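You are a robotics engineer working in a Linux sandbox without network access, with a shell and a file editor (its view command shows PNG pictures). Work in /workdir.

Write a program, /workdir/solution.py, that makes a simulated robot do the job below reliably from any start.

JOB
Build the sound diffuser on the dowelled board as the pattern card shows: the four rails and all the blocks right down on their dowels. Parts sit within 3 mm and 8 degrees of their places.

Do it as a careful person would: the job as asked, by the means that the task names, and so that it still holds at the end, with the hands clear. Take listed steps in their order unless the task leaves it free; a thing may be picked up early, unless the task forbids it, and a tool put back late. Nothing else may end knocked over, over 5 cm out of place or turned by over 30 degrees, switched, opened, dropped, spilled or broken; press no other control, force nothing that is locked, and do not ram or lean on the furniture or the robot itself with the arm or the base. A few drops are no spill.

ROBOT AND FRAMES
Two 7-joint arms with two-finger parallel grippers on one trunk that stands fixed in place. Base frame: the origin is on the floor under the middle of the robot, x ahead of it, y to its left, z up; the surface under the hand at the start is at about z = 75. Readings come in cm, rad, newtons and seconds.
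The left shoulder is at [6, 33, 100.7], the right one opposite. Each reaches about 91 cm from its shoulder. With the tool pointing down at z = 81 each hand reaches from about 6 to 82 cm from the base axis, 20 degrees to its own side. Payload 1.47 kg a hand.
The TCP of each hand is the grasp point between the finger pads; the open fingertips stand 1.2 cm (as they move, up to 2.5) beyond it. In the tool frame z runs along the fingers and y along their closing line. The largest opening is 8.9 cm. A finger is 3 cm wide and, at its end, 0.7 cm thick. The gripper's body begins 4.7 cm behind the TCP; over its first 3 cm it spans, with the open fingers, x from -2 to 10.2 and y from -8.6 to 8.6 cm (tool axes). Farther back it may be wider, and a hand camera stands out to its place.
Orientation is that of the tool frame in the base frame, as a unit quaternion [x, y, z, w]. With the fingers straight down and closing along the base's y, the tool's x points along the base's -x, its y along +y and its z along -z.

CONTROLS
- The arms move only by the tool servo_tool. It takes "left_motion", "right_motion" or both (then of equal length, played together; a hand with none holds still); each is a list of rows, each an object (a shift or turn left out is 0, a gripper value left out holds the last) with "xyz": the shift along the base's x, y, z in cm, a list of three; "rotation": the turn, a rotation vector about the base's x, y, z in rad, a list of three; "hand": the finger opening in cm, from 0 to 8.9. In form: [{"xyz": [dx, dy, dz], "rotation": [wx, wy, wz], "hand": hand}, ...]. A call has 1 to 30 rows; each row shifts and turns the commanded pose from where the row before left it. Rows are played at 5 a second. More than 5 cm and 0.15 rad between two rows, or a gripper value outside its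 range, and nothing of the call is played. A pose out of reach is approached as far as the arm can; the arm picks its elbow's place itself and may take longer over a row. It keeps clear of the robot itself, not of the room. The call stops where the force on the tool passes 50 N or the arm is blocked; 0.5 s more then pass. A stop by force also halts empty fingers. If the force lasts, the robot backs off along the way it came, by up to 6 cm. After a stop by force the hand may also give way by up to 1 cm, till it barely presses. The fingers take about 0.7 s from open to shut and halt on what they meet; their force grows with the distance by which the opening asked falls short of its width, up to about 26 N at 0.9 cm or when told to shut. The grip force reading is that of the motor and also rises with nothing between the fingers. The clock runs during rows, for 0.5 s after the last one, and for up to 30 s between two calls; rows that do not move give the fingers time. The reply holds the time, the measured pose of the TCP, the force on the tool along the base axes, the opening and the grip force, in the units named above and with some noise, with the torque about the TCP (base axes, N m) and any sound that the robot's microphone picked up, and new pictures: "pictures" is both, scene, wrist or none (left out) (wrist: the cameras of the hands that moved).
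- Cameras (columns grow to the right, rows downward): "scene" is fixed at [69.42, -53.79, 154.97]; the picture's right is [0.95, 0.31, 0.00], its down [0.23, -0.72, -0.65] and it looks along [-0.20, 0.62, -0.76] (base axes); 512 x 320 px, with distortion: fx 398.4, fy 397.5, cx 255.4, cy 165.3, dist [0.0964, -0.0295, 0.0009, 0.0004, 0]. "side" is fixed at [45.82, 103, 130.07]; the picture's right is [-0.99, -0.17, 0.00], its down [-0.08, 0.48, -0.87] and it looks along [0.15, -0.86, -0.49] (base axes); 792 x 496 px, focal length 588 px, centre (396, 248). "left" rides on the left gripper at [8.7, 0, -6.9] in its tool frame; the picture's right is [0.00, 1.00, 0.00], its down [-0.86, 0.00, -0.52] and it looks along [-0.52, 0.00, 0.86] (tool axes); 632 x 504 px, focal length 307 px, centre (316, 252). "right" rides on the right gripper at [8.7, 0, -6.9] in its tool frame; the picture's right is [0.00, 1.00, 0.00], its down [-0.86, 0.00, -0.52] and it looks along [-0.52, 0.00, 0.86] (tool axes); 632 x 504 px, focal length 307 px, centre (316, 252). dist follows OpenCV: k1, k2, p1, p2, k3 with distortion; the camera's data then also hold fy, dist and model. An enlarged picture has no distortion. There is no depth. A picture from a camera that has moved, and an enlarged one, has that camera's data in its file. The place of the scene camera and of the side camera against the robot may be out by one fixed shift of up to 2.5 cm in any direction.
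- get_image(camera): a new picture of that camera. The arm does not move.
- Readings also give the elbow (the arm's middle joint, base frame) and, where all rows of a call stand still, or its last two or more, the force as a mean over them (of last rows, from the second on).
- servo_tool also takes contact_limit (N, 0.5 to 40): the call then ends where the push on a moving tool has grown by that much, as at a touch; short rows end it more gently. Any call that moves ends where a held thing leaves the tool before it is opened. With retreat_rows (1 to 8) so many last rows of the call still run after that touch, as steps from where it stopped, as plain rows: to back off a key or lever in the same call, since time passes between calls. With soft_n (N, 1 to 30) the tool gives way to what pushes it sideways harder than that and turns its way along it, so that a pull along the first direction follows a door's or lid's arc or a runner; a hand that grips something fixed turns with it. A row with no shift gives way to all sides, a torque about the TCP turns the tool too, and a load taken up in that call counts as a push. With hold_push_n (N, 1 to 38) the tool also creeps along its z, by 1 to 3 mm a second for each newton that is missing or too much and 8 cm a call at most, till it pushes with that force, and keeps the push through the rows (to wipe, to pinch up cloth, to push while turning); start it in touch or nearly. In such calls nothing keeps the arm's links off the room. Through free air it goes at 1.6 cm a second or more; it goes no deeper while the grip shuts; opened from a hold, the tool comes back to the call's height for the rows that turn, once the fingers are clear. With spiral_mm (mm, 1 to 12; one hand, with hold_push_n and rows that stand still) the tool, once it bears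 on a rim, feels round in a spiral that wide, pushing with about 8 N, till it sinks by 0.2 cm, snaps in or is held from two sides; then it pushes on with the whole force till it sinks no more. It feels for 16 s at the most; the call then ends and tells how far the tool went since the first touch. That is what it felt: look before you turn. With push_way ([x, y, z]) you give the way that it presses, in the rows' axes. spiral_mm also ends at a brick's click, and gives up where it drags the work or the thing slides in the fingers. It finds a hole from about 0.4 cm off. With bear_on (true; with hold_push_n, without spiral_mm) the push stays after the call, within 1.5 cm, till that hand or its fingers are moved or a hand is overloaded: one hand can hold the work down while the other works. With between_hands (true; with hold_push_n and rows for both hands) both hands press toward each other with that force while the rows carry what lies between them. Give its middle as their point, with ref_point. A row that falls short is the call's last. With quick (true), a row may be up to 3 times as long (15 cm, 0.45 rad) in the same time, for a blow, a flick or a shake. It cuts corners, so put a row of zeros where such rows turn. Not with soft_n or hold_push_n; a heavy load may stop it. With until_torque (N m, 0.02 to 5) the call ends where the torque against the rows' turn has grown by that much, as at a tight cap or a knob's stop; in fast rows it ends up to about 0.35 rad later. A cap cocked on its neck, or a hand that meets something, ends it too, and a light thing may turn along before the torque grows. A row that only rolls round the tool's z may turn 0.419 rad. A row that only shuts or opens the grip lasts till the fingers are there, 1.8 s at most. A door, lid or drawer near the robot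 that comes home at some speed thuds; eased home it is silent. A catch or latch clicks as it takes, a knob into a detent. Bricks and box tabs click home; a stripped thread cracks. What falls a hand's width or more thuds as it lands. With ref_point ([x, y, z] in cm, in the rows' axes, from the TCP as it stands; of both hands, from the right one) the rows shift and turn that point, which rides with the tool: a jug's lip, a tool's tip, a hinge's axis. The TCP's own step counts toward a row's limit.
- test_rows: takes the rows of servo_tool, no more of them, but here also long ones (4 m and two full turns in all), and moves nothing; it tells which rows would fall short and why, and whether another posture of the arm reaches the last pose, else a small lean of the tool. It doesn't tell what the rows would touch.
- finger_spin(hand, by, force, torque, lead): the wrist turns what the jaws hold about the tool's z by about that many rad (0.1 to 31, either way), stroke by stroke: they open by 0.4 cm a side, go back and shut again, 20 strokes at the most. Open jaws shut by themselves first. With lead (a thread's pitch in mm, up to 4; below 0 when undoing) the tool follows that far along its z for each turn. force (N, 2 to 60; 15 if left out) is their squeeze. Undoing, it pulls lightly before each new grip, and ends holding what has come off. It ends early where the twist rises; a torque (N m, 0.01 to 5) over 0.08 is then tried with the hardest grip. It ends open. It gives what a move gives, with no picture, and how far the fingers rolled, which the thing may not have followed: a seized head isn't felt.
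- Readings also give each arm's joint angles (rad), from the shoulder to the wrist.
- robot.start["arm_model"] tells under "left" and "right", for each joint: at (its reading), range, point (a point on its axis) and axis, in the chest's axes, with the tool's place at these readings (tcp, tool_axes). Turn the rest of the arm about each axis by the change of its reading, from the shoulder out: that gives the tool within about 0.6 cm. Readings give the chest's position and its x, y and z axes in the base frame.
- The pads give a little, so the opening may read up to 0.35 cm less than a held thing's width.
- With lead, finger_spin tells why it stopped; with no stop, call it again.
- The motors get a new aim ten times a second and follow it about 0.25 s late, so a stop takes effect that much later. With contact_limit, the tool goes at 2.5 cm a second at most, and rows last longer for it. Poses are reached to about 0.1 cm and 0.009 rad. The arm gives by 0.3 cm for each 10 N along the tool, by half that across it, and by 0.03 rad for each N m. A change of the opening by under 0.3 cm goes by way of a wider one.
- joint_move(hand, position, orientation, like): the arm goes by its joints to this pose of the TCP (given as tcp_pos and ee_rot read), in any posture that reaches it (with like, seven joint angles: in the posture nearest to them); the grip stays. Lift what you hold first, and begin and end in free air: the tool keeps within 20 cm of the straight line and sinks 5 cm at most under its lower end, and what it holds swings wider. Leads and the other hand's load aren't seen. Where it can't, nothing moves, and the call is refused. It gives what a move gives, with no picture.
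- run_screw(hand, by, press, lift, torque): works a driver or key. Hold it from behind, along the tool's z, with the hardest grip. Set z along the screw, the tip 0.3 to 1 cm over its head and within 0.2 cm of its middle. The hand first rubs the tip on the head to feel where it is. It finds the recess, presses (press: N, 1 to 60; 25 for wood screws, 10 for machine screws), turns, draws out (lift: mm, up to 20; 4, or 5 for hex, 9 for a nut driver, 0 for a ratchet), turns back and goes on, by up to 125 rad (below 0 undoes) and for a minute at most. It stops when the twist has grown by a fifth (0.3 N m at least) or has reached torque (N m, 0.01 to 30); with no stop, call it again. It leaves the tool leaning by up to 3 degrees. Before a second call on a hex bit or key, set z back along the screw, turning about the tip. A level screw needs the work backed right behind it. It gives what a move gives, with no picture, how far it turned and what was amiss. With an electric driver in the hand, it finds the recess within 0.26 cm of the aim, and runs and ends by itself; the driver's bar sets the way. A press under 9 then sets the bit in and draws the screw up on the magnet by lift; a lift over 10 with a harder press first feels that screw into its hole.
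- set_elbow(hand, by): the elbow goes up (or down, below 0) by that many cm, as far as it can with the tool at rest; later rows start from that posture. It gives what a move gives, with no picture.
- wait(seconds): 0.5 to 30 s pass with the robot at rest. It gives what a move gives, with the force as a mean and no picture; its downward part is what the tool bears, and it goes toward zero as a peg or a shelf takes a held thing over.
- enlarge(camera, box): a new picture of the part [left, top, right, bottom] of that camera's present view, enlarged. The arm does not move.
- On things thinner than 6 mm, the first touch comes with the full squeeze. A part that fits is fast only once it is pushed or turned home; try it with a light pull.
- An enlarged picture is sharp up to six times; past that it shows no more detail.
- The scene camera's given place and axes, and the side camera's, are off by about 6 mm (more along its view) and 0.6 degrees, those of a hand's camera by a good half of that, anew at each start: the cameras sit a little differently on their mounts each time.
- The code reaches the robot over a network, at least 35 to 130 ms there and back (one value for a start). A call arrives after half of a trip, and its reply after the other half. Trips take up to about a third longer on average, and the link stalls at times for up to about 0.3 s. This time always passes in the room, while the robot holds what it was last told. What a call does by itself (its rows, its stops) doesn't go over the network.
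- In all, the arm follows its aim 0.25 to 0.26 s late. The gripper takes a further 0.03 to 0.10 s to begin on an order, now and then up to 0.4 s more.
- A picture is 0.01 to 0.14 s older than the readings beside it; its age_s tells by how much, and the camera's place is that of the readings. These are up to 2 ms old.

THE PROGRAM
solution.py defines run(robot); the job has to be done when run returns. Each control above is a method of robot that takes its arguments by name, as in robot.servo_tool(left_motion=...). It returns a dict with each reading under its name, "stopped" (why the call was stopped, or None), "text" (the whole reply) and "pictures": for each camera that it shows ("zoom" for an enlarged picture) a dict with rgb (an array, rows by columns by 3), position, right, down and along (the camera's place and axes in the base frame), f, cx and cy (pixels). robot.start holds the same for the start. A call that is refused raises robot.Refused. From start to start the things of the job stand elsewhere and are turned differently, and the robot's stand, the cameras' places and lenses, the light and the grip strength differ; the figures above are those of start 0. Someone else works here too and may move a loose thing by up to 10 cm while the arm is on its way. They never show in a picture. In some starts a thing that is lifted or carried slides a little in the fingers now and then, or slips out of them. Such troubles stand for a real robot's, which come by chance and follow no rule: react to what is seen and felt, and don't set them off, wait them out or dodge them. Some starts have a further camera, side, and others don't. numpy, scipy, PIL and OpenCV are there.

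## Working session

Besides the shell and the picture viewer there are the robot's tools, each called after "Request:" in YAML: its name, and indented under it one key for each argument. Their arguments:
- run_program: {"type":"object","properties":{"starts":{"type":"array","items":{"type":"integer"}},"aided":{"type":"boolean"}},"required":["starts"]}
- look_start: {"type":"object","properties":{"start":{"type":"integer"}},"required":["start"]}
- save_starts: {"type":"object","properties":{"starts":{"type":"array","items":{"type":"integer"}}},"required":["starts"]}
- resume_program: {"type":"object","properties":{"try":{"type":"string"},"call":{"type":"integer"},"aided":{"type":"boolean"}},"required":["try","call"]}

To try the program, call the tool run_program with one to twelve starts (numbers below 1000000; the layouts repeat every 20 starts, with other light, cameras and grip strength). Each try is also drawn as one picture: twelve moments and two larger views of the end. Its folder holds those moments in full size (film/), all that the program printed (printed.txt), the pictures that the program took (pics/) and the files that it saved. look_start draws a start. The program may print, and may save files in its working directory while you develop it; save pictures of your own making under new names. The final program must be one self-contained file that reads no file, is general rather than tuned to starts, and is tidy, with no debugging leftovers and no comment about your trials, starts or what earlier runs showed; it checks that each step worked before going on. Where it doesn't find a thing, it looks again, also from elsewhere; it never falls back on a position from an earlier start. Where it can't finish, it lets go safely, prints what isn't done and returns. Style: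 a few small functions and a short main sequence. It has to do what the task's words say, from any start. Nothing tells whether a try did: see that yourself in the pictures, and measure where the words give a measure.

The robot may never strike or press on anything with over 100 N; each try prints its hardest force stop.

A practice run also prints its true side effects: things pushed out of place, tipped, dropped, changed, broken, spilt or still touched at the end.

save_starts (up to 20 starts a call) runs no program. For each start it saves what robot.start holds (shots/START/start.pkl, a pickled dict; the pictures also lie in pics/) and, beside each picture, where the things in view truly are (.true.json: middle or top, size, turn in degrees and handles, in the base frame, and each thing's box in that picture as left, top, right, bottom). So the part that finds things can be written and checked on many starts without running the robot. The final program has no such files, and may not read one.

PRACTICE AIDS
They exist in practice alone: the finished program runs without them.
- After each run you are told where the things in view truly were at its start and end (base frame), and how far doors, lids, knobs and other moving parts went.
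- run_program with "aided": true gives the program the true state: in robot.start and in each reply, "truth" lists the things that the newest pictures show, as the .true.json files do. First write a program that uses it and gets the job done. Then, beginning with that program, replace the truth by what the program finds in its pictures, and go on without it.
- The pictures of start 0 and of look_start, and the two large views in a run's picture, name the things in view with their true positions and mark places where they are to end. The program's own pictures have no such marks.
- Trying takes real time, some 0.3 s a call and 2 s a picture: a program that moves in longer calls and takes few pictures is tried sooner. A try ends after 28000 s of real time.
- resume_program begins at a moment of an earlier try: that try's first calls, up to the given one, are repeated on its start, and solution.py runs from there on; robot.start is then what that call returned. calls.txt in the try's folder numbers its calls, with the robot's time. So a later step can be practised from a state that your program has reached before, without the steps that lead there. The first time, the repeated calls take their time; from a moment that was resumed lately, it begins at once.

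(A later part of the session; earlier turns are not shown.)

```bash
cd /workdir && cat src/d_job.py
```

```text
# ---------------------------------------------------------------- planning

PAD = frame((0, 0, 1.2))


def symmetries(kind):
    """The turns about its z after which a part looks the same."""
    return [frame(yaw=yaw) for yaw in range(0, 360, 180 if kind == "rail" else 90)]


def passing(part, grip):
    """The opening at which the fingers pass the part."""
    return part.width(grip) + (0.8 if part.kind == "rail" else 1.2)


def seating_grips(kind):
    """Hand poses in a part's frame from which it can be seated, the better ones first."""
    depths, shifts = ((0.7, -0.1), (0, -2, 2, -4)) if kind == "rail" else ((2.2, 0.9), (0,))
    return [frame((shift, 0, SIZES[kind][2] / 2 - depth)) @ PAD for depth, shift in itertools.product(depths, shifts)]


def rests(part, grip):
    """The ways to put a part in that grip on the table, the nearest to upright first."""
    ways = [part.flattened(turn) for turn in QUARTER_TURNS if turn[:3, 1] @ grip[:3, 1] > 0.9]
    ways = [way for way in ways if (way.pose @ grip)[2, 2] > -0.1]
    return sorted(ways, key=lambda way: (headroom(way.pose @ grip) < 0.05, way.turns_from_upright(),
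                                         -(way.pose @ grip)[2, 2]))


def awkwardness(pose):
    """Grows as the hand leans and as its body comes near the table."""
    return 4 * (1 - pose[2, 2]) + 0.7 * max(3 - headroom(pose, HULL[HULL[:, 2] > 4]), 0)


def moving_grips(part):
    """Hand poses in the part's frame for moving it; first those that turn it upright with ease."""
    found = []
    for turn in QUARTER_TURNS:
        length, width, height = part.extents(turn)
        if width > 5.5 or (part.pose @ turn)[2, 2] < 0.55:
            continue
        shifts = np.linspace(-1, 1, 5 if length > 6 else 3) * max(length / 2 - 1.5, 0.7)
        for lean, depth, shift in itertools.product(range(-45, 91, 15), (2.0, 1.3, 0.7, 0.0), shifts):
            grip = turn @ frame((shift, 0, height / 2 - depth), 0, lean) @ PAD
            pose = part.pose @ grip
            if pose[2, 2] > -0.1 and headroom(pose) > 0.25 and clearance(part, gripper_boxes(pose, width)[-4:]) > 0.5:
                rest = rests(part, grip)[0]
                effort = max(awkwardness(pose), awkwardness(rest.pose @ grip))
                found.append((rest.turns_from_upright(), effort + 0.1 * abs(shift) + (2 - depth) ** 2 / 2, grip))
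    return [grip for *_, grip in sorted(found, key=lambda one: one[:2])]


def in_the_way(part, grip, things, margin):
    """The things that the gripper would touch while it comes to hold the part in that grip."""
    pose, opening = part.pose @ grip, passing(part, grip)
    boxes = gripper_boxes(pose, opening) + gripper_boxes(pose, part.width(grip))[:6:5]
    if pose[2, 2] < 0.99:
        boxes += gripper_boxes(pose @ frame((0, 0, 4.5)), opening)
    owners, solids = zip(*((thing, box) for thing in things for box in thing.solids()))
    return {thing for thing, gap in zip(owners, gaps(boxes, solids).min(0)) if gap < margin}


class Table:
    """What is known of the table, and how the hands go about above it and look at it."""

    def __init__(self, robot):
        self.builder, self.helper = Hand(robot, "left"), Hand(robot, "right")
        self.board, self.card, self.room, self.loose = None, None, None, []

    @property
    def hands(self):
        return self.builder, self.helper

    def things(self, but=None):
        return [thing for thing in (self.board, self.card, *self.loose) if thing and thing is not but]

    def open_slots(self, kind):
        return [slot for slot in self.board.slots if slot.kind == kind and not slot.filled]

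    def missing(self, kind):
        known = self.loose + [hand.load for hand in self.hands if hand.load]
        return len(self.open_slots(kind)) - sum(part.kind == kind for part in known)

    def above(self, pose, load=None, grip=None, way=None):
        """The pose raised till the gripper, and the load in that grip, can level out over things.

        These are all things, or where a way is given, those that stand along it.
        """
        tops = np.vstack([[0, 0, 0]] + [box.grid() if way is not None else box.corners()
                                        for thing in self.things(but=load) for box in thing.solids()])
        points = np.vstack([HULL, Part(load.kind, inverse(grip)).grid()]) if load else HULL
        heights = points @ unit(np.linspace((0, 0, 1), pose[2, :3], 5)).T
        if way is None:
            under = max(tops[:, 2].max(), TABLE + SIZES["brown"][2])
        else:
            aside = np.linalg.norm(tops[:, None, :2] - way, axis=2).min(1)
            radii = np.sqrt(np.maximum(np.square(points).sum(1)[:, None] - heights ** 2, 0))
            under = np.where(aside < radii[..., None] + 2.5, tops[:, 2], TABLE + 2).max(2)
        return raised(pose, max((under + 2 - heights).max() - pose[2, 3], 0))

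    # ---- going places

    def route(self, hand, target):
        """The poses over the hand and over the target between which it passes everything. Loads are carried low."""
        way = np.linspace(hand.aim[:2, 3], target[:2, 3], 30) if hand.load else None
        return [self.above(pose, hand.load, hand.grip, way) for pose in (hand.aim, target)]

    def fly(self, hand, target):
        """Takes the hand over everything to a pose above the target."""
        lifted, over = self.route(hand, target)
        hand.parked = False
        if lifted[2, 3] > hand.aim[2, 3] + 0.3:
            hand.go(lifted)
        hand.go(over, turn=hand.turn_to(over), opening=None if hand.load else OPEN)

    def straighten(self, hand):
        if hand.tangled() and not hand.load:
            hand.move(raised(self.above(hand.aim), 6))
            hand.untangle()

    def park(self, hand):
        if not hand.parked:
            self.straighten(hand)
            self.fly(hand, frame((28, 50 * hand.sign, 108), 90 * hand.sign))
            hand.parked = True

    def make_ready(self, hand):
        """Gets the other hand out of the way, and this one into its usual posture."""
        self.park(self.helper if hand is self.builder else self.builder)
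        self.straighten(hand)

    def view_from(self, hand, x, y, z, yaw, pitch=0):
        """A picture from that pose of the hand, or from as near to it as the arm gets."""
        pose = frame((x, y, z), yaw, pitch)
        pose[0, 3] += max(24 - apply(pose, (0, 0, HAND_LENGTH))[0], 0)
        while hand.stretch(pose) > ARM_LENGTH:
            pose[:2, 3] += unit(hand.shoulder[:2] - pose[:2, 3])
        while abs(hand.wrist_for(pose)) >= WRIST_RANGE:
            pose = pose @ frame(yaw=-5 * hand.sign * np.sign(hand.wrist_for(pose)))
        self.make_ready(hand)
        with contextlib.suppress(OutOfReach):
            self.fly(hand, pose)
        view = hand.look()
        if hand.load:
            view.in_front.append(Part(hand.load.kind, hand.load.pose))
        return view

    # ---- finding things

    def find_board(self):
        board = copy.copy(self.board) or Board(frame((48, 19, TABLE + BOARD_SIZE[2] / 2)))
        yaw, (x, y) = heading(board.pose), board.centre[:2]
        for dx, dy in (0, 0), (8, -12), (-8, 12), (8, 12), (-8, -12), (0, -30):
            view = self.view_from(self.builder, x + dx - 6, y + dy, 106, 180, 16)
            area = (x + dx - 20, x + dx + 20, y + dy - 25, y + dy + 25)
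            for board.pose in search(board, [view], area, np.arange(yaw - 45, yaw + 45, 3), 3):
                if fit(board, [view], self.loose) > 0.55:
                    self.board = board
                    return view
        raise Trouble("the board was not found")

    def find_pattern(self):
        x, y = self.board.centre[:2]
        for dx, dy, *rest in (11, 6, 103, 180, 31), (9, 10, 106, 90), (1, 0, 106, 10), (14, -6, 105, 180, 31):
            reading = read_card(self.view_from(self.builder, x + dx, y + dy, *rest), self.board)
            if reading:
                self.board.lay_out(reading[0])
                self.card = reading[1]
                return
        raise Trouble("the card could not be read")

    def calibrate(self, hand, views, moves):
        if fit_mount(hand, self.board, views, self.loose, moves) < 0.55:
            raise Trouble("the pictures of the board do not agree")

    def scan(self, hand, shift=0):
        """Pictures of the table on the hand's own side of the board."""
        x, y = self.board.centre[:2]
        return [self.view_from(hand, x + dx + shift, y + hand.sign * (dy + shift), 108, hand.sign * yaw)
                for dx, dy, yaw in ((-6, 42, 270), (6, 24, 270), (6, 32, 90), (-6, 18, 90))]

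    def survey(self):
        """Finds the board, the pattern and the parts, and measures how the cameras sit on the hands."""
        views = [self.find_board()]
        self.builder, self.helper = sorted(self.hands, key=lambda hand: hand.stretch(self.board.pose))
        x, y = self.board.centre[:2]
        views += [self.view_from(self.builder, x + dx, y + dy, z, yaw)
                  for dx, dy, z, yaw in ((0, -2, 101, 90), (0, 5, 96, 180), (5, 1, 103, 270))]
        self.calibrate(self.builder, [view for view in views if view.camera is self.builder], ON_TABLE)
        self.find_pattern()
        views += self.scan(self.builder)
        far_side = self.scan(self.helper)
        self.calibrate(self.helper, far_side, ON_TABLE[:0])
        self.take_stock(views + far_side)
        self.room = Delaunay([corner[:2] for thing in (self.board, *self.loose) for corner in thing.corners()])

    def still_there(self, thing, views):
        """Refits a thing that the pictures show well; False where they show its place without it."""
        others, twin = self.things(but=thing), copy.copy(thing)
        if match(twin, views, others)[1] < 30:
            return True
        quality = fit(twin, views, others)
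        if quality > 0.55:
            thing.pose = twin.pose
        return quality > (0.45 if len(views) > 1 else 0.3)

    def check_loose(self, views):
        """Forgets the loose parts that are not where they were, and gives them."""
        gone = [part for part in self.loose if not self.still_there(part, views)]
        self.loose = [part for part in self.loose if part not in gone]
        return gone

    def candidates(self, kind, views, spot):
        """Fitted poses of such a part with their match: standing anywhere, or lying any way near the spot."""
        x, y = self.board.centre[:2]
        yaws = range(-90, 90, 3) if kind == "rail" else range(-45, 45, 6)
        for pose in search(Part(kind, np.eye(4)).flattened(), views, (x - 28, x + 36, y - 58, y + 58), yaws, 10):
            part = Part(kind, pose)
            yield fit(part, views, self.things()), part
        for turn in FACES_UP[:3 if kind == "rail" else 2] if spot is not None else ():
            for pose in hunt(kind, turn, views, self.things(), spot):
                part = Part(kind, pose)
                yield fit_freely(part, views, self.things()), part

    def take_stock(self, views, spot=None):
        """Checks the loose parts and searches for the missing ones."""
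        self.check_loose(views)
        found = [one for kind in filter(self.missing, SIZES) for one in self.candidates(kind, views, spot)]
        for quality, part in sorted(found, key=lambda one: -one[0]):
            others = self.things()
            if (quality > 0.55 and self.missing(part.kind) and match(part, views, others)[1] >= 30
                    and clearance(part, [self.board, *self.loose]) > -0.9 and self.card.distance(part.centre) > 0.5
                    and has_its_colour(part, views, others)):
                self.mind_the_hole(part, views)
                self.loose.append(part)

    def mind_the_hole(self, part, views):
        """Where a block's hole is at the other end than was thought, notes that and tells so."""
        wrong = shows_hole(part, views, self.things(but=part))
        if wrong:
            part.pose = part.pose @ frame(pitch=180)
        return wrong

    def look_around(self, spot):
        """Takes stock from all round the spot."""
        hand = min(self.hands, key=lambda hand: np.linalg.norm(spot[:2] - hand.shoulder[:2]))
        views = [self.view_from(hand, spot[0] + dx, spot[1] + dy, 108, yaw, pitch) for dx, dy, yaw, pitch in
                 ((0, -4, 90, 0), (-15, 0, 180, 25), (-6, 0, 180, 20), (6, 0, 180, 5), (0, 4, 270, 0))]
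        if not self.still_there(self.board, views):
            self.find_board()
        self.take_stock(views, spot)

    def look_everywhere(self):
        """Takes stock all over the table, till nothing is missing."""
        for dx, dy in (0, 0), (0, 28), (0, -28), (18, 22), (18, -22), (0, 48), (0, -48):
            if any(map(self.missing, SIZES)):
                self.look_around(self.board.centre + (dx, dy, 0) + RANDOM.uniform(-3, 3, 3))


class Job(Table):
    """The steps of the job. `failed` holds the hand poses of picks and placings that did not work."""

    def __init__(self, robot):
        super().__init__(robot)
        self.failed = []

    # ---- choosing grips and places

    def gets_to(self, hand, part, grip):
        pose = part.pose @ grip
        return pose[2, 2] > -0.1 and hand.reaches(pose) and hand.reaches(self.above(pose, part, grip))

    def holds(self, hands, part, grips):
        """The ways to take the part: what is in the way, part, hand and grip."""
        for grip, hand in itertools.product(grips, hands):
            pose = part.pose @ grip
            tried = any(np.allclose(pose[:3, :3], bad[:3, :3], atol=0.2) and np.allclose(pose, bad, atol=2)
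                        for bad in self.failed)
            if not tried and self.gets_to(hand, part, grip):
                yield in_the_way(part, grip, self.things(but=part), 0.25), part, hand, grip

    def seats(self, part, grip):
        """The builder's ways to seat the part, best with the camera over the board: what is in the way, slot, turn."""
        ways, others = [], self.things(but=part)
        for slot, turn in itertools.product(self.open_slots(part.kind), symmetries(part.kind)):
            seated = self.board.part_in(slot)
            if self.gets_to(self.builder, seated, turn @ grip):
                pose = seated.pose @ turn @ grip
                shaft = Box(raised(seated.pose, 10), 2 * seated.half + (0, 0, 20))
                on_top = {other for other in self.loose if not other.stands() and clearance(shaft, [other]) < 0.1}
                blockers = on_top | in_the_way(seated, turn @ grip, others, 0.15)
                ways.append((len(blockers), pose[:3, 0] @ (self.board.centre - pose[:3, 3]), blockers, slot, turn))
        return [way[2:] for way in sorted(ways, key=lambda way: way[:2])]

    def easiest(self, plans):
        """The first of the plans with the fewest things in its way, all of them loose."""
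        best = None
        for plan in plans:
            if plan[0] <= set(self.loose) and (not best or len(plan[0]) < len(best[0])):
                best = plan
                if not plan[0]:
                    break
        return best

    def free_spots(self, part):
        """Roomy places in the work area; best those near the part and the board and away from the table's edge."""
        spots = self.board.centre + list(itertools.product(np.arange(-15, 9, 1.5), np.arange(-45, 45, 1.5), [0]))
        spots = spots[self.room.find_simplex(spots[:, :2]) >= 0]
        for place in [part.centre] + [pose[:3, 3] for pose in self.failed]:
            spots = spots[np.linalg.norm(spots[:, :2] - place[:2], axis=1) > 5]
        room = np.minimum(np.min([thing.distance(spots) for thing in self.things()], 0), 8)
        cost = sum(0.04 * np.linalg.norm(spots - thing.centre, axis=1) for thing in (part, self.board))
        cost += 0.3 * np.maximum(self.board.centre[0] - 7 - spots[:, 0], 0) - room
        spots = spots[[index for index in np.argsort(cost) if room[index] > 2]]
        return spots[first_of_each(spots / 4)]

    def place_for(self, hand):
        """The hand's load as it is to be put down: as near to upright as may be, and in the builder's reach."""
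        part, grip, spots = hand.load, hand.grip, self.free_spots(hand.load)
        for rest, spot, turn in itertools.product(rests(part, grip), spots, (0, 45, -45, 90, -90, 135, -135, 180)):
            yaw = heading(hand.pose) - heading(rest.pose @ grip) + turn
            placed = Part(part.kind, frame((*spot[:2], 0), yaw) @ frame((*-rest.centre[:2], 0)) @ rest.pose)
            pose = placed.pose @ grip
            if (self.builder.stretch(frame((*spot[:2], 100))) < ARM_LENGTH - 2 and self.gets_to(hand, placed, grip)
                    and clearance(placed, self.things()) > 1 and not in_the_way(placed, grip, self.things(), 0.8)
                    and hand.can_follow(*self.route(hand, pose), pose)):
                return placed
        raise Trouble("there is no room to set a part down")

    # ---- handling

    def pick(self, part, hand, grip):
        """Checks the part from above and grips it; False where it proves that this grip will not do."""
        pose = part.pose @ grip
        self.failed.append(pose)
        self.make_ready(hand)
        lookout = raised(pose @ frame((0, 0, 4.5)), 4.5)
        if not hand.can_follow(*self.route(hand, lookout), pose):
            return False
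        self.fly(hand, lookout)
        view = hand.look()
        self.loose.remove(part)
        if fit(part, [view], self.things(), spans=(0.9, 0.9, 0.12)) < 0.45:
            raise Trouble(f"a {part.kind} part is not where it was", part.centre)
        self.loose.append(part)
        for gone in self.check_loose([view]):
            raise Trouble(f"a {gone.kind} part is not where it was", gone.centre)
        if self.mind_the_hole(part, [view]):
            return False
        if in_the_way(part, grip, self.things(but=part), 0.1):
            raise Trouble("something is in the way of the fingers", part.centre)
        hand.go(part.pose @ grip @ frame((0, 0, 4.5)), opening=passing(part, grip), contact_limit=6)
        hand.go(part.pose @ grip, contact_limit=6)
        hand.set_fingers(0)
        self.loose.remove(part)
        if abs(hand.opening - part.width(grip)) > 0.4:
            hand.set_fingers(hand.opening + 1.2)
            raise Trouble("the fingers missed the part", part.centre)
        self.failed.pop()
        hand.take(part)
        return True

    def see_load(self, hand, view):
        """Measures how the load lies in the fingers."""
        twin = copy.copy(hand.load)
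        quality = fit_load(twin, hand.pose, view, self.things())
        if quality > 0.45:
            hand.load.pose, hand.grip = twin.pose, inverse(twin.pose) @ hand.pose
        return quality > 0.45

    def release(self, hand):
        """Lets go, draws back and takes a picture."""
        part, hand.load = hand.load, None
        hand.set_fingers(passing(part, hand.grip))
        hand.move(self.above(raised(hand.aim, 6)))
        return hand.look()

    def set_down(self, hand):
        """Puts the load on the table."""
        part, placed = hand.load, self.place_for(hand)
        self.failed.append(placed.pose @ hand.grip)
        self.fly(hand, placed.pose @ hand.grip)
        self.see_load(hand, hand.look())
        pose = placed.pose @ hand.grip
        hand.go(raised(pose, 1.2), contact_limit=6)
        hand.move(raised(pose, -0.8), step=0.2, contact_limit=4)
        self.failed.pop()
        part.pose = part.flattened().pose
        self.loose.append(part)
        for gone in self.check_loose([self.release(hand)]):
            raise Trouble(f"a {gone.kind} part did not stay in its place", gone.centre)

    def move_aside(self, part, waiting=()):
        """Moves the part, or first what is in the way of that, to a free spot, and turns it toward upright."""
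        plan = self.easiest(plan for plan in self.holds(self.hands, part, moving_grips(part))
                            if not plan[0] & set(waiting))
        if not plan:
            self.failed.clear()
            raise Trouble(f"no hand gets at a {part.kind} part", part.centre)
        blockers, _, hand, grip = plan
        if blockers:
            self.move_aside(max(blockers, key=lambda other: other.centre[2]), (*waiting, part))
        elif self.pick(part, hand, grip):
            self.set_down(hand)

    def way_in(self, slot):
        """How far above its seat a part first comes among its neighbours, and a shift that keeps it off them."""
        seated = self.board.part_in(slot)
        near = [part for part in self.board.boxes()[1:] if clearance(seated, [part]) < 1]
        if not near:
            return DOWEL_HEIGHT, np.zeros(3)
        shifts = list(itertools.product((0, -0.12, 0.12), (0, -0.12, 0.12), [0])) @ self.board.pose[:3, :3].T
        spaces = gaps([Part(slot.kind, frame(shift) @ seated.pose) for shift in shifts], near)
        cost = np.exp(-spaces / 0.1).sum(1) + 0.1 * np.linalg.norm(shifts, axis=1)
        return max(2 * part.half[2] for part in near), shifts[cost.argmin()]

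    def line_up(self, slot, turn):
        """Measures the board and the load, and gives the hand's pose at the seat."""
        hand, twin = self.builder, copy.copy(self.board)
        view = hand.look()
        if fit(twin, [view], [*self.loose, hand.load], spans=(0.6, 0.6, 0.04)) < 0.45:
            self.find_board()
            raise Trouble("the board was not where it had been")
        self.board.pose = twin.pose
        if not self.see_load(hand, view):
            raise Trouble("the part is not seen in the fingers")
        return self.board.pose @ slot.pose @ turn @ hand.grip

    def lower(self, pose, entry, aside):
        """Lowers the load gently, keeping its foot in line, and tells whether it came right down."""
        hand = self.builder
        foot = apply(inverse(hand.grip), (0, 0, -hand.load.half[2]))
        for height, shift in (entry + 0.7, aside), (max(entry - 0.5, 2.2), aside), (2.2, aside), (2.0, 0 * aside):
            target = raised(frame(shift) @ pose, height)
            target[:2, 3] += (pose - hand.pose)[:2, :3] @ foot * (height < entry + 0.7)
            if hand.move(target, step=0.35, contact_limit=4):
                return False
        hand.press()
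        return hand.pose[2, 3] < pose[2, 3] + 0.3

    def check_seated(self, slot, view):
        """Makes sure from a picture that the part sits in its slot, right down."""
        part, upward = self.board.part_in(slot), np.eye(6)[[2]]
        slot.filled = False
        sweep(part, [view], self.things(), upward, np.array([2.0]))
        quality = refine(part, [view], self.things(), np.eye(6)[:3], (0.05, 0.05, 0.5))
        slot.filled = quality > 0.4 and part.centre[2] < self.board.part_in(slot).centre[2] + 0.6
        if not slot.filled:
            raise Trouble(f"a {slot.kind} part is not right down on its dowels", part.centre)

    def seat(self, slot, turn):
        """Puts the load onto its dowels, and lets go once it is right down."""
        hand = self.builder
        self.fly(hand, self.board.pose @ slot.pose @ turn @ hand.grip)
        entry, aside = self.way_in(slot)
        if hand.load.centre[2] > self.board.part_in(slot).centre[2] + entry + 3.5:
            hand.move(raised(self.line_up(slot, turn), entry + 1.3), contact_limit=6)
        for nudge in (0, 0), (0, 0), (0.12, 0), (-0.12, 0), (0, 0.12), (0, -0.12):
            pose = frame((*nudge, 0)) @ self.line_up(slot, turn)
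            if self.lower(pose, entry, aside):
                slot.filled = True
                return self.check_seated(slot, self.release(hand))
            hand.move(raised(hand.aim, max(pose[2, 3] + entry + 1.3 - hand.aim[2, 3], 1)), step=1)
        raise Trouble(f"a {slot.kind} part does not go onto its dowels")

    def seatings(self, parts):
        """The builder's ways to take one of these parts and seat it: what is in the way, part, hand and grip."""
        for grip in seating_grips(parts[0].kind):
            for there, *_ in self.seats(parts[0], grip)[:1]:
                for part in parts:
                    grips = [turn @ grip for turn in symmetries(part.kind) if part.pose[2, 2] > 0.85]
                    yield from ((there | here, *rest) for here, *rest in self.holds([self.builder], part, grips))

    def advance(self, kind):
        """Seats one part of that kind, or makes one ready for that. Fallen parts come first."""
        hand = self.builder
        parts = sorted((part for part in self.loose if part.kind == kind), key=lambda part: -hand.stretch(part.pose))
        if not parts:
            raise Trouble(f"a {kind} part was not found")
        for part in self.loose:
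            if not part.stands() and (part.kind == kind or clearance(part, [self.board]) < 1):
                return self.move_aside(part)
        plan = self.easiest(self.seatings(parts))
        if not plan or plan[0]:
            self.move_aside(max(plan[0], key=lambda other: other.centre[2]) if plan else parts[0])
        elif self.pick(*plan[1:]):
            for blockers, slot, turn in self.seats(hand.load, hand.grip)[:1]:
                return self.seat(slot, turn)
            self.set_down(hand)

    def recover(self, spots):
        """Gets the hands empty and clear, and looks again at the spots where something went wrong."""
        for hand in self.hands:
            if hand.load:
                self.set_down(hand)
        while spots:
            self.look_around(spots[-1])
            spots.pop()
        self.look_everywhere()

    def build(self):
        """Works on till every slot is filled, or too much has gone wrong."""
        spots, troubles, upset = [], 0, False
        for _ in range(200):
            kinds = [kind for kind in SIZES if self.open_slots(kind)]
            if not kinds or troubles > 15:
                return
            try:
                if upset:
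                    self.recover(spots)
                    upset = False
                self.advance(kinds[0])
            except Trouble as trouble:
                print(trouble)
                troubles, upset = troubles + 1, True
                spots += [] if trouble.spot is None else [trouble.spot]

    def finish(self):
        """Lets go of anything still held, parks the hands and says what is not done."""
        for hand in sorted(self.hands, key=lambda hand: not hand.load):
            with contextlib.suppress(Trouble):
                if hand.load:
                    self.set_down(hand)
            with contextlib.suppress(Trouble):
                if hand.load:
                    hand.move(raised(hand.aim, TABLE - hand.aim[2, 3]), contact_limit=4)
                    self.release(hand)
                self.park(hand)
        left = [slot.kind for slot in self.board.slots if not slot.filled] if self.card else ["everything"]
        print("Not done, still to be seated: " + ", ".join(left) if left else "The diffuser is built.")


def run(robot):
    job = Job(robot)
    try:
        job.survey()
        job.build()
    except (Trouble, robot.Refused) as trouble:
        print(trouble)
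    job.finish()
```

```bash
cd /workdir && cat src/b_vision.py
```

```text
# ---------------------------------------------------------------- seeing

ON_TABLE = np.eye(6)[[0, 1, 5]]
CELL = 0.2
RANDOM = np.random.default_rng(0)


class View:
    """A hand camera's picture. `camera.mount` is the measured error of that camera's given pose."""

    def __init__(self, picture, camera, hand_pose, opening):
        self.camera, self.in_front = camera, gripper_boxes(hand_pose, opening)[:-3]
        self.given = frame(picture["position"])
        axes = np.array([picture["right"], picture["down"], picture["along"]]).T
        self.given[:3, :3] = Rotation.from_matrix(axes).as_matrix()
        self.f, self.middle = picture["f"], np.array([picture["cx"], picture["cy"]]) - 0.5
        self.image = cv2.GaussianBlur(np.asarray(picture["rgb"], np.float32), (0, 0), 0.7)

    @property
    def pose(self):
        return self.given @ self.camera.mount

    @property
    def eye(self):
        return self.pose[:3, 3]

    def project(self, points):
        local = apply(inverse(self.pose), points)
        return self.f * local[..., :2] / np.maximum(local[..., 2:], 1e-3) + self.middle

    def sees(self, points, others=()):
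        seen = (abs(self.project(points) - self.middle) < self.middle - 4).all(1)
        eye = self.eye
        for box in [*self.in_front, *others]:
            seen[seen] = ~box.hides(eye, points[seen])
        return seen

    def sample(self, pixels):
        pixels = np.asarray(pixels, np.float32)
        return cv2.remap(self.image, pixels[..., 0], pixels[..., 1], cv2.INTER_LINEAR,
                         borderMode=cv2.BORDER_REPLICATE)


class Edges:
    """The picture's contrast across the visible edges of a body, up to `reach` pixels to each side."""

    def __init__(self, view, body, others, reach):
        points, tangents = body.contour(view)
        seen = view.sees(points, [box for other in {body, *others} for box in other.boxes()])
        points, tangents = points[seen], tangents[seen]
        self.count, self.offsets = len(points), np.arange(-reach, reach + 0.25, 0.5)
        if not self.count:
            return
        pixels = view.project(points)
        along = unit(view.project(points + 0.01 * tangents) - pixels)
        across = along @ [[0, 1], [-1, 0]]
        line = pixels[:, None] + np.arange(-reach - 1, reach + 1.25, 0.5)[:, None] * across[:, None]
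        colours = sum(view.sample(line + k * along[:, None]) for k in (-1.5, 0, 1.5)) / 3
        self.slope = np.linalg.norm(colours[:, 4:] - colours[:, :-4], axis=2)
        self.contrast = self.slope / (np.linalg.norm(colours[:, 2:-2], axis=2) + 35)
        local = apply(inverse(view.pose), points)
        gradient = np.c_[across, -(across * local[:, :2]).sum(1) / local[:, 2]] * view.f / local[:, 2:]
        self.by_mount = -np.c_[gradient, np.cross(local, gradient)]
        local, gradient = apply(inverse(body.pose), points), gradient @ view.pose[:3, :3].T @ body.pose[:3, :3]
        self.by_body = np.c_[gradient, np.cross(local, gradient)]

    def peaks(self):
        """Per point: the offset of the clearest edge near by, and how clear it is (0 to 1)."""
        left, middle, right = self.slope[:, :-2], self.slope[:, 1:-1], self.slope[:, 2:]
        offsets = self.offsets[1:-1] + 0.25 * (left - right) / np.minimum(left - 2 * middle + right, -1e-6)
        contrast = self.contrast[:, 1:-1] * ((middle >= left) & (middle >= right))
        best = (contrast / (1 + (self.offsets[1:-1] / self.offsets[-1] * 2) ** 2)).argmax(1)
        rows = np.arange(self.count)
        clear = np.clip((contrast[rows, best] - 0.025) / 0.1, 0, 1)
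        return np.where(clear > 0, offsets[rows, best], 0), clear


def edges_in(views, body, others, reach):
    return [edges for edges in (Edges(view, body, others, reach) for view in views) if edges.count]


def sweep(body, views, others, moves, spans):
    """Moves the body to where its edges match best, by up to `spans` along each of its `moves`."""
    found = edges_in(views, body, others, 40)
    if not found:
        return
    rates = np.vstack([edges.by_body for edges in found]) @ moves.T
    contrast = np.vstack([edges.contrast for edges in found])
    contrast = np.sqrt(np.minimum(contrast, 0.4))
    contrast = cv2.GaussianBlur(contrast, (9, 1), 1.5) - cv2.GaussianBlur(contrast, (41, 1), 8)
    counts = np.clip(np.percentile(abs(rates), 85, axis=0) * spans / 1.5, 1, 12).astype(int)
    grid = np.array(list(itertools.product(*(np.linspace(-s, s, 2 * n + 1) for s, n in zip(spans, counts)))))
    keep = np.arange(0, len(rates), len(rates) // 400 + 1)
    columns = np.clip(np.rint(rates[keep] @ grid.T * 2 + 80), 0, 160).astype(int)
    score = contrast[keep[:, None], columns].mean(0) - 0.01 * np.linalg.norm(grid / spans, axis=1)
    body.pose = body.pose @ twist(grid[score.argmax()] @ moves)


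def solve(rates, offsets, clear, stiffness):
    """A robust least-squares step."""
    step = np.zeros(rates.shape[1])
    for tolerance in (3, 1.5, 0.8, 0.5, 0.5):
        weights = clear / (1 + ((offsets - rates @ step) / tolerance) ** 2)
        step = np.linalg.solve(rates.T * weights @ rates + np.diag(stiffness), rates.T @ (weights * offsets))
    return step


def match(body, views, others):
    """How much of the body's outline the pictures show (0 to 1), and at how many points they could."""
    peaks = [edges.peaks() for edges in edges_in(views, body, others, 3)]
    if not peaks:
        return 0.0, 0
    offsets, clear = np.hstack(peaks)
    return float(np.mean(clear * (abs(offsets) < 1.3))), len(clear)


def refine(body, views, others, moves, spans):
    """Draws the body's edges onto the nearest ones in the pictures and tells how well it then matches."""
    for reach in (4, 3, 2):
        found = edges_in(views, body, others, reach)
        if found:
            rates = np.vstack([edges.by_body for edges in found]) @ moves.T
            offsets, clear = np.hstack([edges.peaks() for edges in found])
            body.pose = body.pose @ twist(solve(rates, offsets, clear, 1 / np.square(spans)) @ moves)
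    return match(body, views, others)[0]


def fit(body, views, others=(), spans=(0.6, 0.6, 0.1)):
    """Shifts and turns the body on its level to fit the pictures, and tells how well it then matches."""
    moves, start = ON_TABLE @ np.kron(np.eye(2), body.pose[:3, :3]), body.pose
    near = refine(body, views, others, moves, spans), body.pose
    if near[0] < 0.8:
        body.pose = start
        sweep(body, views, others, moves, np.array(spans))
        near = max(near, (refine(body, views, others, moves, spans), body.pose), key=lambda one: one[0])
    quality, body.pose = near
    return quality


def fit_freely(part, views, others):
    """Fits a part that may lie aslant, and tells how well it then matches."""
    quality = refine(part, views, others, np.eye(6), (0.5, 0.5, 0.5, 0.1, 0.1, 0.1))
    flat = part.flattened()
    if np.linalg.norm(flat.corners() - part.corners(), axis=1).max() < 0.7:
        part.pose = flat.pose
        quality = max(quality, fit(part, views, others))
    return quality


def fit_load(part, hand_pose, view, others):
    """Fits a held part, which may have slid and turned between the pads, and tells how well it then matches."""
    grip, fits = inverse(part.pose) @ hand_pose, []
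    axes, spans = grip[:3, :3].T, np.array([0.5, 0.15, 0.5, 0.01, 0.12, 0.01])
    moves = np.block([[axes, np.zeros((3, 3))], [np.cross(grip[:3, 3], axes), axes]])
    for sunk, swept in [(0, [0, 1])] + [(sunk, [0, 2, 4]) for sunk in (0, 0.8, 1.6, 2.4)]:
        part.pose = hand_pose @ frame((0, 0, -sunk)) @ inverse(grip)
        for chosen in [1], swept, [0, 1]:
            sweep(part, [view], others, moves[chosen], spans[chosen] * 1.6)
        fits.append((refine(part, [view], others, moves, spans), part.pose))
        if fits[-1][0] > 0.85:
            break
    quality, part.pose = max(fits, key=lambda one: one[0])
    return quality


def fit_mount(camera, board, views, others, moves):
    """Fits the camera's mount, and the board along its `moves`, to pictures of the board."""
    for reach in (9, 7, 5, 4, 3, 2, 2):
        found = edges_in(views, board, others, reach)
        if found:
            rates = np.vstack([np.c_[edges.by_mount, edges.by_body @ moves.T] for edges in found])
            offsets, clear = np.hstack([edges.peaks() for edges in found])
            step = solve(rates, offsets, clear, np.r_[[10] * 3, [1e4] * 3, [10] * len(moves)])
            camera.mount = camera.mount @ twist(step[:6])
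            board.pose = board.pose @ twist(step[6:] @ moves)
    return match(board, views, others)[0]


def blurred(field, width):
    return cv2.GaussianBlur(field.real, (0, 0), width) + 1j * cv2.GaussianBlur(field.imag, (0, 0), width)


def edge_field(views, xs, ys, z):
    """The edges that the pictures agree on in the level plane z, as complex numbers of twice their direction."""
    grid = np.stack([*np.meshgrid(xs, ys, indexing="ij"), np.full((len(xs), len(ys)), z)], -1)
    total, cover = np.zeros(grid.shape[:2], np.complex64), np.zeros(grid.shape[:2], np.float32)
    for view in views:
        coarse = grid[2::4, 2::4]
        steep = np.clip((unit(view.eye - coarse)[..., 2] - 0.45) / 0.35, 0, 1)
        weight = steep * view.sees(coarse.reshape(-1, 3)).reshape(steep.shape)
        if not weight.any():
            continue
        weight = cv2.resize(cv2.erode(weight.astype(np.float32), None), grid.shape[1::-1])
        plane = view.sample(view.project(grid))
        slope = cv2.Sobel(plane, -1, 0, 1, scale=0.25) + 1j * cv2.Sobel(plane, -1, 1, 0, scale=0.25)
        field = (slope ** 2).sum(2) / (np.linalg.norm(plane, axis=2) + 35) ** 2
        total += weight * field / (abs(field) + 0.03)
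        cover += weight
    return blurred(total / (cover + 0.3), 1)


def top_sides(body, yaw):
    """The sides of the body's top faces at that yaw: height, direction of the normal, and points."""
    for (pose, half), (axis, sign) in itertools.product(body.tops(), itertools.product((0, 1), (-1, 1))):
        pose = frame(yaw=yaw) @ pose
        points = np.zeros((int(3 + 1.2 * half[1 - axis]), 3))
        points[:, axis], points[:, 2] = sign * half[axis], half[2]
        points[:, 1 - axis] = np.linspace(-1, 1, len(points)) * (half[1 - axis] - 0.4)
        points = apply(pose, points)
        yield round(body.centre[2] + points[0, 2], 1), np.radians(heading(pose) + 90 * axis), points[:, :2]


def search(body, views, area, yaws, count):
    """The likeliest poses of a level body in the area (x from, x to, y from, y to)."""
    pad = int(np.hypot(*body.half[:2]) / CELL) + 2
    xs, ys = (np.arange(low - pad * CELL, high + pad * CELL, CELL) for low, high in (area[:2], area[2:]))
    rows, columns = len(xs) - 2 * pad, len(ys) - 2 * pad
    fields, best, best_yaw = {}, np.zeros((rows, columns), np.float32), np.zeros((rows, columns))
    for yaw in yaws:
        sides = []
        for z, normal, points in top_sides(body, yaw):
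            if z not in fields:
                fields[z] = edge_field(views, xs, ys, z)
            line = sum(fields[z][i:i + rows, j:j + columns] for i, j in np.rint(points / CELL).astype(int) + pad)
            sides.append(np.sqrt(np.maximum((line * np.complex64(np.exp(-2j * normal))).real / len(points), 0)))
        score = np.mean(sides, 0) ** 2
        best_yaw[score > best] = yaw
        best = np.maximum(best, score)
    peaks = np.argwhere((best == cv2.dilate(best, np.ones((9, 9)))) & (best > 0.03))
    peaks = sorted(map(tuple, peaks), key=lambda peak: -best[peak])[:count]
    return [frame((xs[i + pad], ys[j + pad], body.centre[2]), best_yaw[i, j]) for i, j in peaks]


def shade(colours):
    """Brightness, red over green and green over blue, on a log scale."""
    return np.log(colours + 8.0) @ [[0.1, 1, 0], [0.1, -1, 1], [0.1, 0, -1]]


def colours_at(points, views, others):
    """The colours at those of the points that are in sight, for each picture."""
    boxes = [box for other in others for box in other.boxes()]
    return [view.sample(view.project(points[None]))[0, view.sees(points, boxes)] for view in views]


def has_its_colour(part, views, others):
    turn = part.uppermost()
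    points = part.extents(turn) / 2 * list(itertools.product((-0.5, 0, 0.5), (-0.5, 0, 0.5), [1]))
    colours = np.vstack(colours_at(apply(part.pose @ turn, points), views, others))
    return len(colours) > 0 and np.linalg.norm(shade(np.median(colours, 0)) - SHADES[part.kind]) < 0.33


def shows_hole(part, views, others):
    """Whether the dowel hole is seen in the face that was taken for the block's top."""
    angles, middle = np.arange(12) * np.pi / 6, np.array([0, 0, part.half[2]])
    points = apply(part.pose, np.vstack([ring(middle, radius, angles)[0] for radius in (0.22, 1.2)]))
    facing = [view for view in views if unit(view.eye - points[0]) @ part.pose[:3, 2] > 0.4]
    dark = [np.median(colours[:12].sum(1)) / (np.percentile(colours[12:].sum(1), 25) + 1)
            for colours in colours_at(points, facing, others) if len(colours) == 24]
    return part.kind != "rail" and len(dark) > 0 and np.median(dark) < 0.72


class Faces:
    """Tells how well rectangles in space match the lit face of a part in one picture."""

    def __init__(self, view, kind):
        gap = shade(view.image) - SHADES[kind] - (-0.08, 0.03, 0.04)
        self.view, self.likeness = view, np.exp(-np.square(gap / 0.23).sum(2))
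        slope = cv2.Sobel(view.image, -1, 1, 0, scale=0.25) + 1j * cv2.Sobel(view.image, -1, 0, 1, scale=0.25)
        field = (slope ** 2).sum(2) / (np.linalg.norm(view.image, axis=2) + 35) ** 2
        self.field = field / (abs(field) + 0.02)

    def pixels(self, points):
        return ((self.view.project(points) + 0.5) @ [1, 1j]).astype(np.complex64)

    @staticmethod
    def at(image, pixels):
        columns, rows = pixels.real.astype(int), pixels.imag.astype(int)
        inside = (columns > 0) & (columns < image.shape[1]) & (rows > 0) & (rows < image.shape[0])
        return image.take(rows * image.shape[1] + columns, mode="clip") * inside

    def colour(self, points):
        return self.at(self.likeness, self.pixels(points))

    def score(self, corners, blur):
        field, starts = blurred(self.field, blur), self.pixels(corners)
        sides, middle = np.roll(starts, 1, 1) - starts, starts.mean(1, keepdims=True)
        lines = sum(self.at(field, starts + share * sides) for share in (0.15, 0.38, 0.62, 0.85))
        lines = -(lines * sides.conj() ** 2).real / (abs(sides) ** 2 + 1)
        colour = self.at(self.likeness, middle + 0.65 * (starts - middle)).mean(1)
        return np.sqrt(np.maximum(lines, 0)).mean(1) ** 2 * np.sqrt(colour)


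def agreed(scores):
    """The geometric mean over the pictures that give the better scores."""
    best = np.sort(scores, 0)[-max(len(scores) // 2, min(len(scores), 3)):]
    return best.prod(0) ** (1 / len(best))


def first_guesses(faces, spot, height):
    """Middles, yaws, pitches and rolls of upper faces round the spot, most of them where the colour fits."""
    middles = RANDOM.uniform(-1, 1, (600000, 3)) * (22, 22, 1) + (*spot[:2], 0.5)
    middles[:, 2] = TABLE + height + 6 * np.maximum(middles[:, 2], 0) ** 2
    odds = agreed([face.colour(middles) for face in faces]) ** 2 + 1e-9
    middles = RANDOM.choice(middles, 100000, p=odds / odds.sum())
    angles = RANDOM.triangular(-55, 0, 55, (len(middles), 2)) * (middles[:, 2:] > TABLE + height)
    return np.c_[middles, RANDOM.uniform(-90, 90, len(middles)), angles]


def first_of_each(rows):
    return np.sort(np.unique(np.rint(rows), axis=0, return_index=True)[1])


def hunt(kind, turn, views, others, spot):
    """The likeliest poses near the spot of a fallen part whose uppermost face is the z side of `turn`."""
    half, faces = Part(kind, turn).extents(turn) / 2, [Faces(view, kind) for view in views]
    guesses = first_guesses(faces, spot, 2 * half[2])
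    for spread in 1, 0.8, 0.6, 0.45, 0.3, 0.2, 0.15, 0.1:
        axes = Rotation.from_euler("ZYX", guesses[:, 3:], degrees=True).as_matrix()
        corners = half * CORNERS[[1, 3, 7, 5]] * (1, 1, 0) @ axes.swapaxes(1, 2)
        guesses[:, 2] = np.maximum(guesses[:, 2], TABLE + 2 * half[2] * axes[:, 2, 2] - corners[..., 2].min(1))
        order = np.argsort(-agreed([face.score(corners + guesses[:, None, :3], 1 + 3 * spread) for face in faces]))
        order = order[first_of_each(guesses[order[:8000]] / (1.5, 1.5, 2, 30, 30, 30))]
        middles = guesses[order, :3] - half[2] * axes[order, :, 2]
        free = np.min([box.distance(middles) for other in others for box in other.boxes()], 0) > half.min() / 2
        order, middles = order[free][:250], middles[free][:250]
        steps = RANDOM.normal(0, spread, (50, len(order), 6)) * (0.7, 0.7, 0.7, 8, 10, 10)
        guesses = np.vstack([guesses[order], *(guesses[order] + steps)])
    chosen = np.union1d(first_of_each(middles / 4)[:8], np.arange(len(order))[:4])
    return [frame(middles[i]) @ twist(np.r_[0, 0, 0, Rotation.from_matrix(axes[order[i]]).as_rotvec()]) @ turn.T
            for i in chosen]


def card_cells(view, board):
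    """The shades and the pose of the 4 x 4 coloured cells that stand tilted behind the board."""
    plane, steps, pad = frame(board.centre + (21, 0, 5), pitch=-30), np.arange(-24, 24, CELL), 40
    grid = apply(plane, np.stack(np.meshgrid(steps, steps, [0], indexing="ij"), -1)[:, :, 0])
    shades = shade(view.sample(view.project(grid)))
    shades[~view.sees(grid.reshape(-1, 3)).reshape(grid.shape[:2])] = 0
    beside_numbers = np.zeros((13, 11))
    beside_numbers[[0, 1, -2, -1]] = 1 / 44
    gaps = np.linalg.norm(shades[:, :, None] - [SHADES[colour] for colour in COLOURS], axis=-1)
    gaps, shades = (cv2.filter2D(image.astype(np.float32), -1, beside_numbers) for image in (gaps, shades))
    lattice = np.array(list(itertools.product(np.arange(4) - 1.5, np.arange(4) - 1.5, [0])))
    fits, span = [], len(steps) - 2 * pad
    for size, yaw in itertools.product(np.arange(3.0, 3.9, 0.2), range(-12, 13, 4)):
        cells = np.rint(apply(frame(yaw=yaw), size * lattice)[:, :2] / CELL).astype(int) + pad
        cost = np.sort(np.stack([gaps[i:i + span:2, j:j + span:2] for i, j in cells], -1))[..., :4].mean((2, 3))
        shift = 2 * np.array(np.unravel_index(cost.argmin(), cost.shape))
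        fits.append((cost.min(), shades[tuple((cells + shift).T)], plane @ frame((*steps[shift + pad], 0), yaw)))
    return min(fits, key=lambda one: one[0])[1:]


def read_card(view, board):
    """The card's pattern (rows away from the robot, columns to the left) and its stand; None where it is unclear."""
    shades, pose = card_cells(view, board)
    colours = np.repeat(COLOURS, 4)
    gaps = shades[:, None] - shades.mean(0) - [SHADES[colour] for colour in colours]
    gaps = np.linalg.norm(gaps - gaps.mean((0, 1)), axis=-1)
    cells, chosen = linear_sum_assignment(gaps ** 2)
    if (gaps[cells, chosen] > np.minimum(gaps.min(1), 0.22)).any():
        return None
    return colours[chosen].reshape(4, 4).tolist(), Box(pose @ frame((1, 0, -4)), (21, 19, 9))
```

```bash
cd /workdir && cat build.py dev/debug.py dev/ev.sh dev/brief.sh dev/ed.py; ls runs
```

```text
import glob,sys
s='\n'.join(open(f).read().rstrip('\n')+'\n' for f in sorted(glob.glob('/workdir/src/*.py')))
if 'final' not in sys.argv: s+=open('/workdir/dev/debug.py').read().replace('DROPP',(sys.argv+['0'])[1]).replace('DROPN',(sys.argv+['0','0'])[2])
compile(s,'solution.py','exec')
open('/workdir/solution.py','w').write(s);print(s.count('\n'),'lines')


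# ================================================================ development hooks
import warnings; warnings.simplefilter('ignore')
import pickle as _pk, time as _tm, traceback as _tb, functools as _ft
_LOG=open('log.txt','w'); _T0=_tm.time(); _S={'t':0,'n':0,'truth':None,'job':None}; _V=[]
np.set_printoptions(suppress=True,linewidth=250,precision=2)
def _log(*a): print(f"[{_S['n']} t={_S['t']:.0f} r={_tm.time()-_T0:.0f}]",*a,file=_LOG,flush=True)
def _p(M): return f"{M[:3,3].round(2)} {Rotation.from_matrix(M[:3,:3]).as_euler('ZYX',degrees=True).round(1)}"
def _d(a):
    if isinstance(a,Hand): return a.side
    if isinstance(a,Part): return f"{a.kind}@{_p(a.pose)}"
    if isinstance(a,Slot): return f"slot {a.kind} {a.pose[:2,3].round(1)}"
    if isinstance(a,np.ndarray) and a.shape==(4,4): return _p(a)
    if isinstance(a,(list,tuple,set)): return '('+', '.join(map(_d,a))+')' if len(a)<5 else f'[{len(a)}]'
    if isinstance(a,np.ndarray) and a.ndim==2: return ''
    if isinstance(a,float): return f'{a:.2f}'
    if isinstance(a,(View,Job,Box)): return type(a).__name__
    return str(a)
def _trace(cls,name,after=None):
    f=getattr(cls,name)
    def g(self,*a,**k):
        _log('>',name,*map(_d,a),k or '')
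        r=f(self,*a,**k)
        if after: _log('<',name,after(self,r,*a))
        return r
    setattr(cls,name,g)
class _Robot:
    def __init__(s,r): s.r=r; s.start=r.start; s.Refused=r.Refused
    def __getattr__(s,name):
        f=getattr(s.r,name)
        def g(**k):
            r=f(**k); _S['n']+=1; _S['t']=r.get('time',_S['t'])
            if r.get('truth'): _S['truth']=r['truth']
            if r.get('stopped'): _log('   STOP',r['stopped'].replace('the force on the tool changed by as much as was asked; the commanded pose now lies on the row\'s line, as far along as the tool got','touch'))
            for key in r:
                if 'sound' in key or 'reach' in key: _log('   NOTE',key,r[key])
            return r
        return g
_move=Hand.move
def _mv(self,target,*a,**k):
    try: return _move(self,target,*a,**k)
    finally:
        e=self.pose@inverse(target)
        _log('  move',self.side[0],_p(target),'err',(self.pose[:3,3]-target[:3,3]).round(2),np.degrees(rotation_of(e).as_rotvec()).round(2),'F',self.force,'o',self.opening,'q',self.joints[4:].round(),round(self.wrist_for(target)),'st',round(self.stretch(target)),k.get('contact_limit',''))
Hand.move=_mv
_look=Hand.look
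def _lk(self):
    v=_look(self); j=_S['job']; v.n=_S['n']
    _V.append(dict(n=v.n,side=self.side,pose=self.pose,opening=self.opening,mount=self.mount,given=v.given,truth=_S['truth'],
        board=j.board and (j.board.pose,[(s.kind,s.filled) for s in j.board.slots]),card=j.card and j.card.pose,loose=[(p.kind,p.pose) for p in j.loose],load=self.load and (self.load.kind,self.grip)))
    _log('  look',self.side); return v
Hand.look=_lk
_fit=fit
def fit(body,views,*a,**k):
    p=body.pose; q=_fit(body,views,*a,**k)
    if len(views)==1 and (q<.5 or 'spans' in k): _log('   fit',body.kind,f'{q:.2f}',_p(body.pose),'moved',_p(inverse(p)@body.pose))
    return q
_fl=fit_load
def fit_load(part,hp,view,others):
    g=inverse(hp)@part.pose; q=_fl(part,hp,view,others); L=inverse(hp)@part.pose
    _log('   load',f'{q:.2f}','in hand',L[:3,3].round(2),'slid',(L-g)[:3,3].round(2),np.degrees(rotation_of(L@inverse(g)).as_rotvec()).round(1)); return q
_rf=refine
def refine(body,views,others,moves,spans):
    q=_rf(body,views,others,moves,spans)
    if len(moves)==3 and spans[0]==0.05: _log('   seated',body.kind,f'{q:.2f} dz {body.centre[2]-body.half[2]-76.8:.2f}')
    return q
_cd=Job.candidates
def _cand(self,kind,views,spot):
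    C=list(_cd(self,kind,views,spot))
    if spot is not None: _log('   cands',kind,[f'{q:.2f}{p.centre.round(1)}{p.pose[2,:3].round(2)}' for q,p in sorted(C,key=lambda c:-c[0])[:3]])
    return C
Job.candidates=_cand
_mh=Job.mind_the_hole
def _mth(self,part,views):
    r=_mh(self,part,views)
    if r: _log('   HOLE',_d(part))
    return r
Job.mind_the_hole=_mth
_pf=Job.place_for
def _plf(self,hand):
    r=_pf(self,hand); _log('   place',_d(r),'hand',_p(r.pose@hand.grip)); return r
Job.place_for=_plf
_cf=Hand.can_follow
def _cfo(self,a,b,c):
    r=_cf(self,a,b,c)
    if not r: _log('  move cannot',_p(c))
    return r
Hand.can_follow=_cfo
_trace(Hand,'untangle',lambda s,r:s.joints.round())
_DROP=float('DROPP'); _R=np.random.default_rng()
_play=Hand.play
def _pl(self,rows,**o):
    if self.load and len(rows)>3 and not o and _S.get('drops',0)<DROPN and _R.random()<_DROP:
        _S['drops']=_S.get('drops',0)+1
        k=_R.integers(len(rows)*2//3 if rows[0]['xyz'][2]>1 else 1,len(rows)); w=_R.normal(0,1,3)*(1,1,0); w*=_R.uniform(0,.1)/np.linalg.norm(w)
        _log('INJECT',self.load.kind,k,len(rows))
        _play(self,rows[:k]+[{'xyz':[0,0,0],'rotation':w.tolist()}]*3+[{'hand':7.},{'xyz':[0,0,0]},{'xyz':[0,0,0]}])
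        _play(self,[{'hand':0.,'rotation':(-w).tolist()}]+[{'rotation':(-w).tolist()}]*2+[{'xyz':[0,0,0]}]*3)
        self.aim=self.pose.copy(); self.check_load()
    return _play(self,rows,**o)
Hand.play=_pl
_trace(Job,'lower',lambda s,r,pose,e,a:f'{r} high {s.builder.pose[2,3]-pose[2,3]:.2f} entry {e} off {(s.builder.pose@inverse(s.builder.grip)@[0,0,-s.builder.load.half[2],1]-pose@inverse(s.builder.grip)@[0,0,-s.builder.load.half[2],1])[:2]} turn {np.degrees(rotation_of(s.builder.pose@inverse(pose)).as_rotvec()).round(1)} aside {a[:2]}')
for _n in 'pick set_down move_aside seat recover look_around find_board'.split(): _trace(Job,_n)
_trace(Job,'calibrate',lambda s,r,h,*a:_p(h.mount)+' board '+_p(s.board.pose))
_trace(Job,'take_stock',lambda s,r,*a:' '.join(f'{p.kind}{p.centre.round(1)}{p.pose[2,:3].round(2)}' for p in s.loose if not p.stands())+str([s.missing(k) for k in SIZES]))
_trace(Job,'find_pattern',lambda s,r:''.join(x.kind[0] for x in s.board.slots))
_init=Job.__init__
def _in(self,robot): _S['job']=self; _init(self,robot)
Job.__init__=_in
_ti=Trouble.__init__
def _tr(self,*a): _log('!!! TROUBLE',*a); _ti(self,*a)
Trouble.__init__=_tr
_run=run
def run(robot):
    try: _run(_Robot(robot))
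    except Exception: _log(_tb.format_exc()); print(_tb.format_exc()[-600:])
    finally:
        _log('end'); _pk.dump(_V,open('views.pkl','wb')); _LOG.close()
# events only
for r in "$@"; do echo "== $r: $(grep -c 'seated' runs/$r/log.txt) seated, $(grep -c 'lower False' runs/$r/log.txt) misses, $(grep -c '> set_down' runs/$r/log.txt) set-downs, $(tail -1 runs/$r/log.txt)"
grep "TROUBLE\|INJECT\|HOLE\|cands\|NOTE\|Error\|STOP" runs/$r/log.txt | grep -v "touch$\|held thing left" | sed 's/  */ /g; s/ r=[0-9]*//; s/ t=[0-9]*//; s/\[ /[/g; s/ \]/]/g; s/!!! TROUBLE/!/' | cut -c1-${W:-130}; done
grep -v "  move \|look left\|look right\|STOP stopped in row .*touch$\|> release\|> lower\|> take_stock\|> calibrate\|> find_pattern" runs/$1/log.txt | sed 's/  */ /g; s/ r=[0-9]*//; s/\[ /[/g; s/ \]/]/g' | cut -c1-${2:-150}
def sub(f,old,new,count=1):
    p='/workdir/'+f;s=open(p).read()
    assert s.count(old)>=1,('not found',f,old[:70])
    assert count!=1 or s.count(old)==1,('many',f,old[:70])
    open(p,'w').write(s.replace(old,new))
def between(f,a,b,new):
    p='/workdir/'+f;s=open(p).read()
    i=s.index(a);j=s.index(b,i+1) if b else len(s)
    open(p,'w').write(s[:i]+new+s[j:])
002_start0
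003_start0
003_start6
004_start0
005_start0
005_start10
005_start13
005_start15
005_start19
005_start2
005_start3
005_start5
006_start0
006_start13
007_start0
008_start0
009_start0
009_start13
009_start2
009_start3
010_start0
011_start0
012_start0
013_start0
013_start1
013_start13
013_start2
013_start3
013_start4
013_start5
013_start7
014_start2
015_start0
016_start0
016_start1
016_start13
016_start7
```

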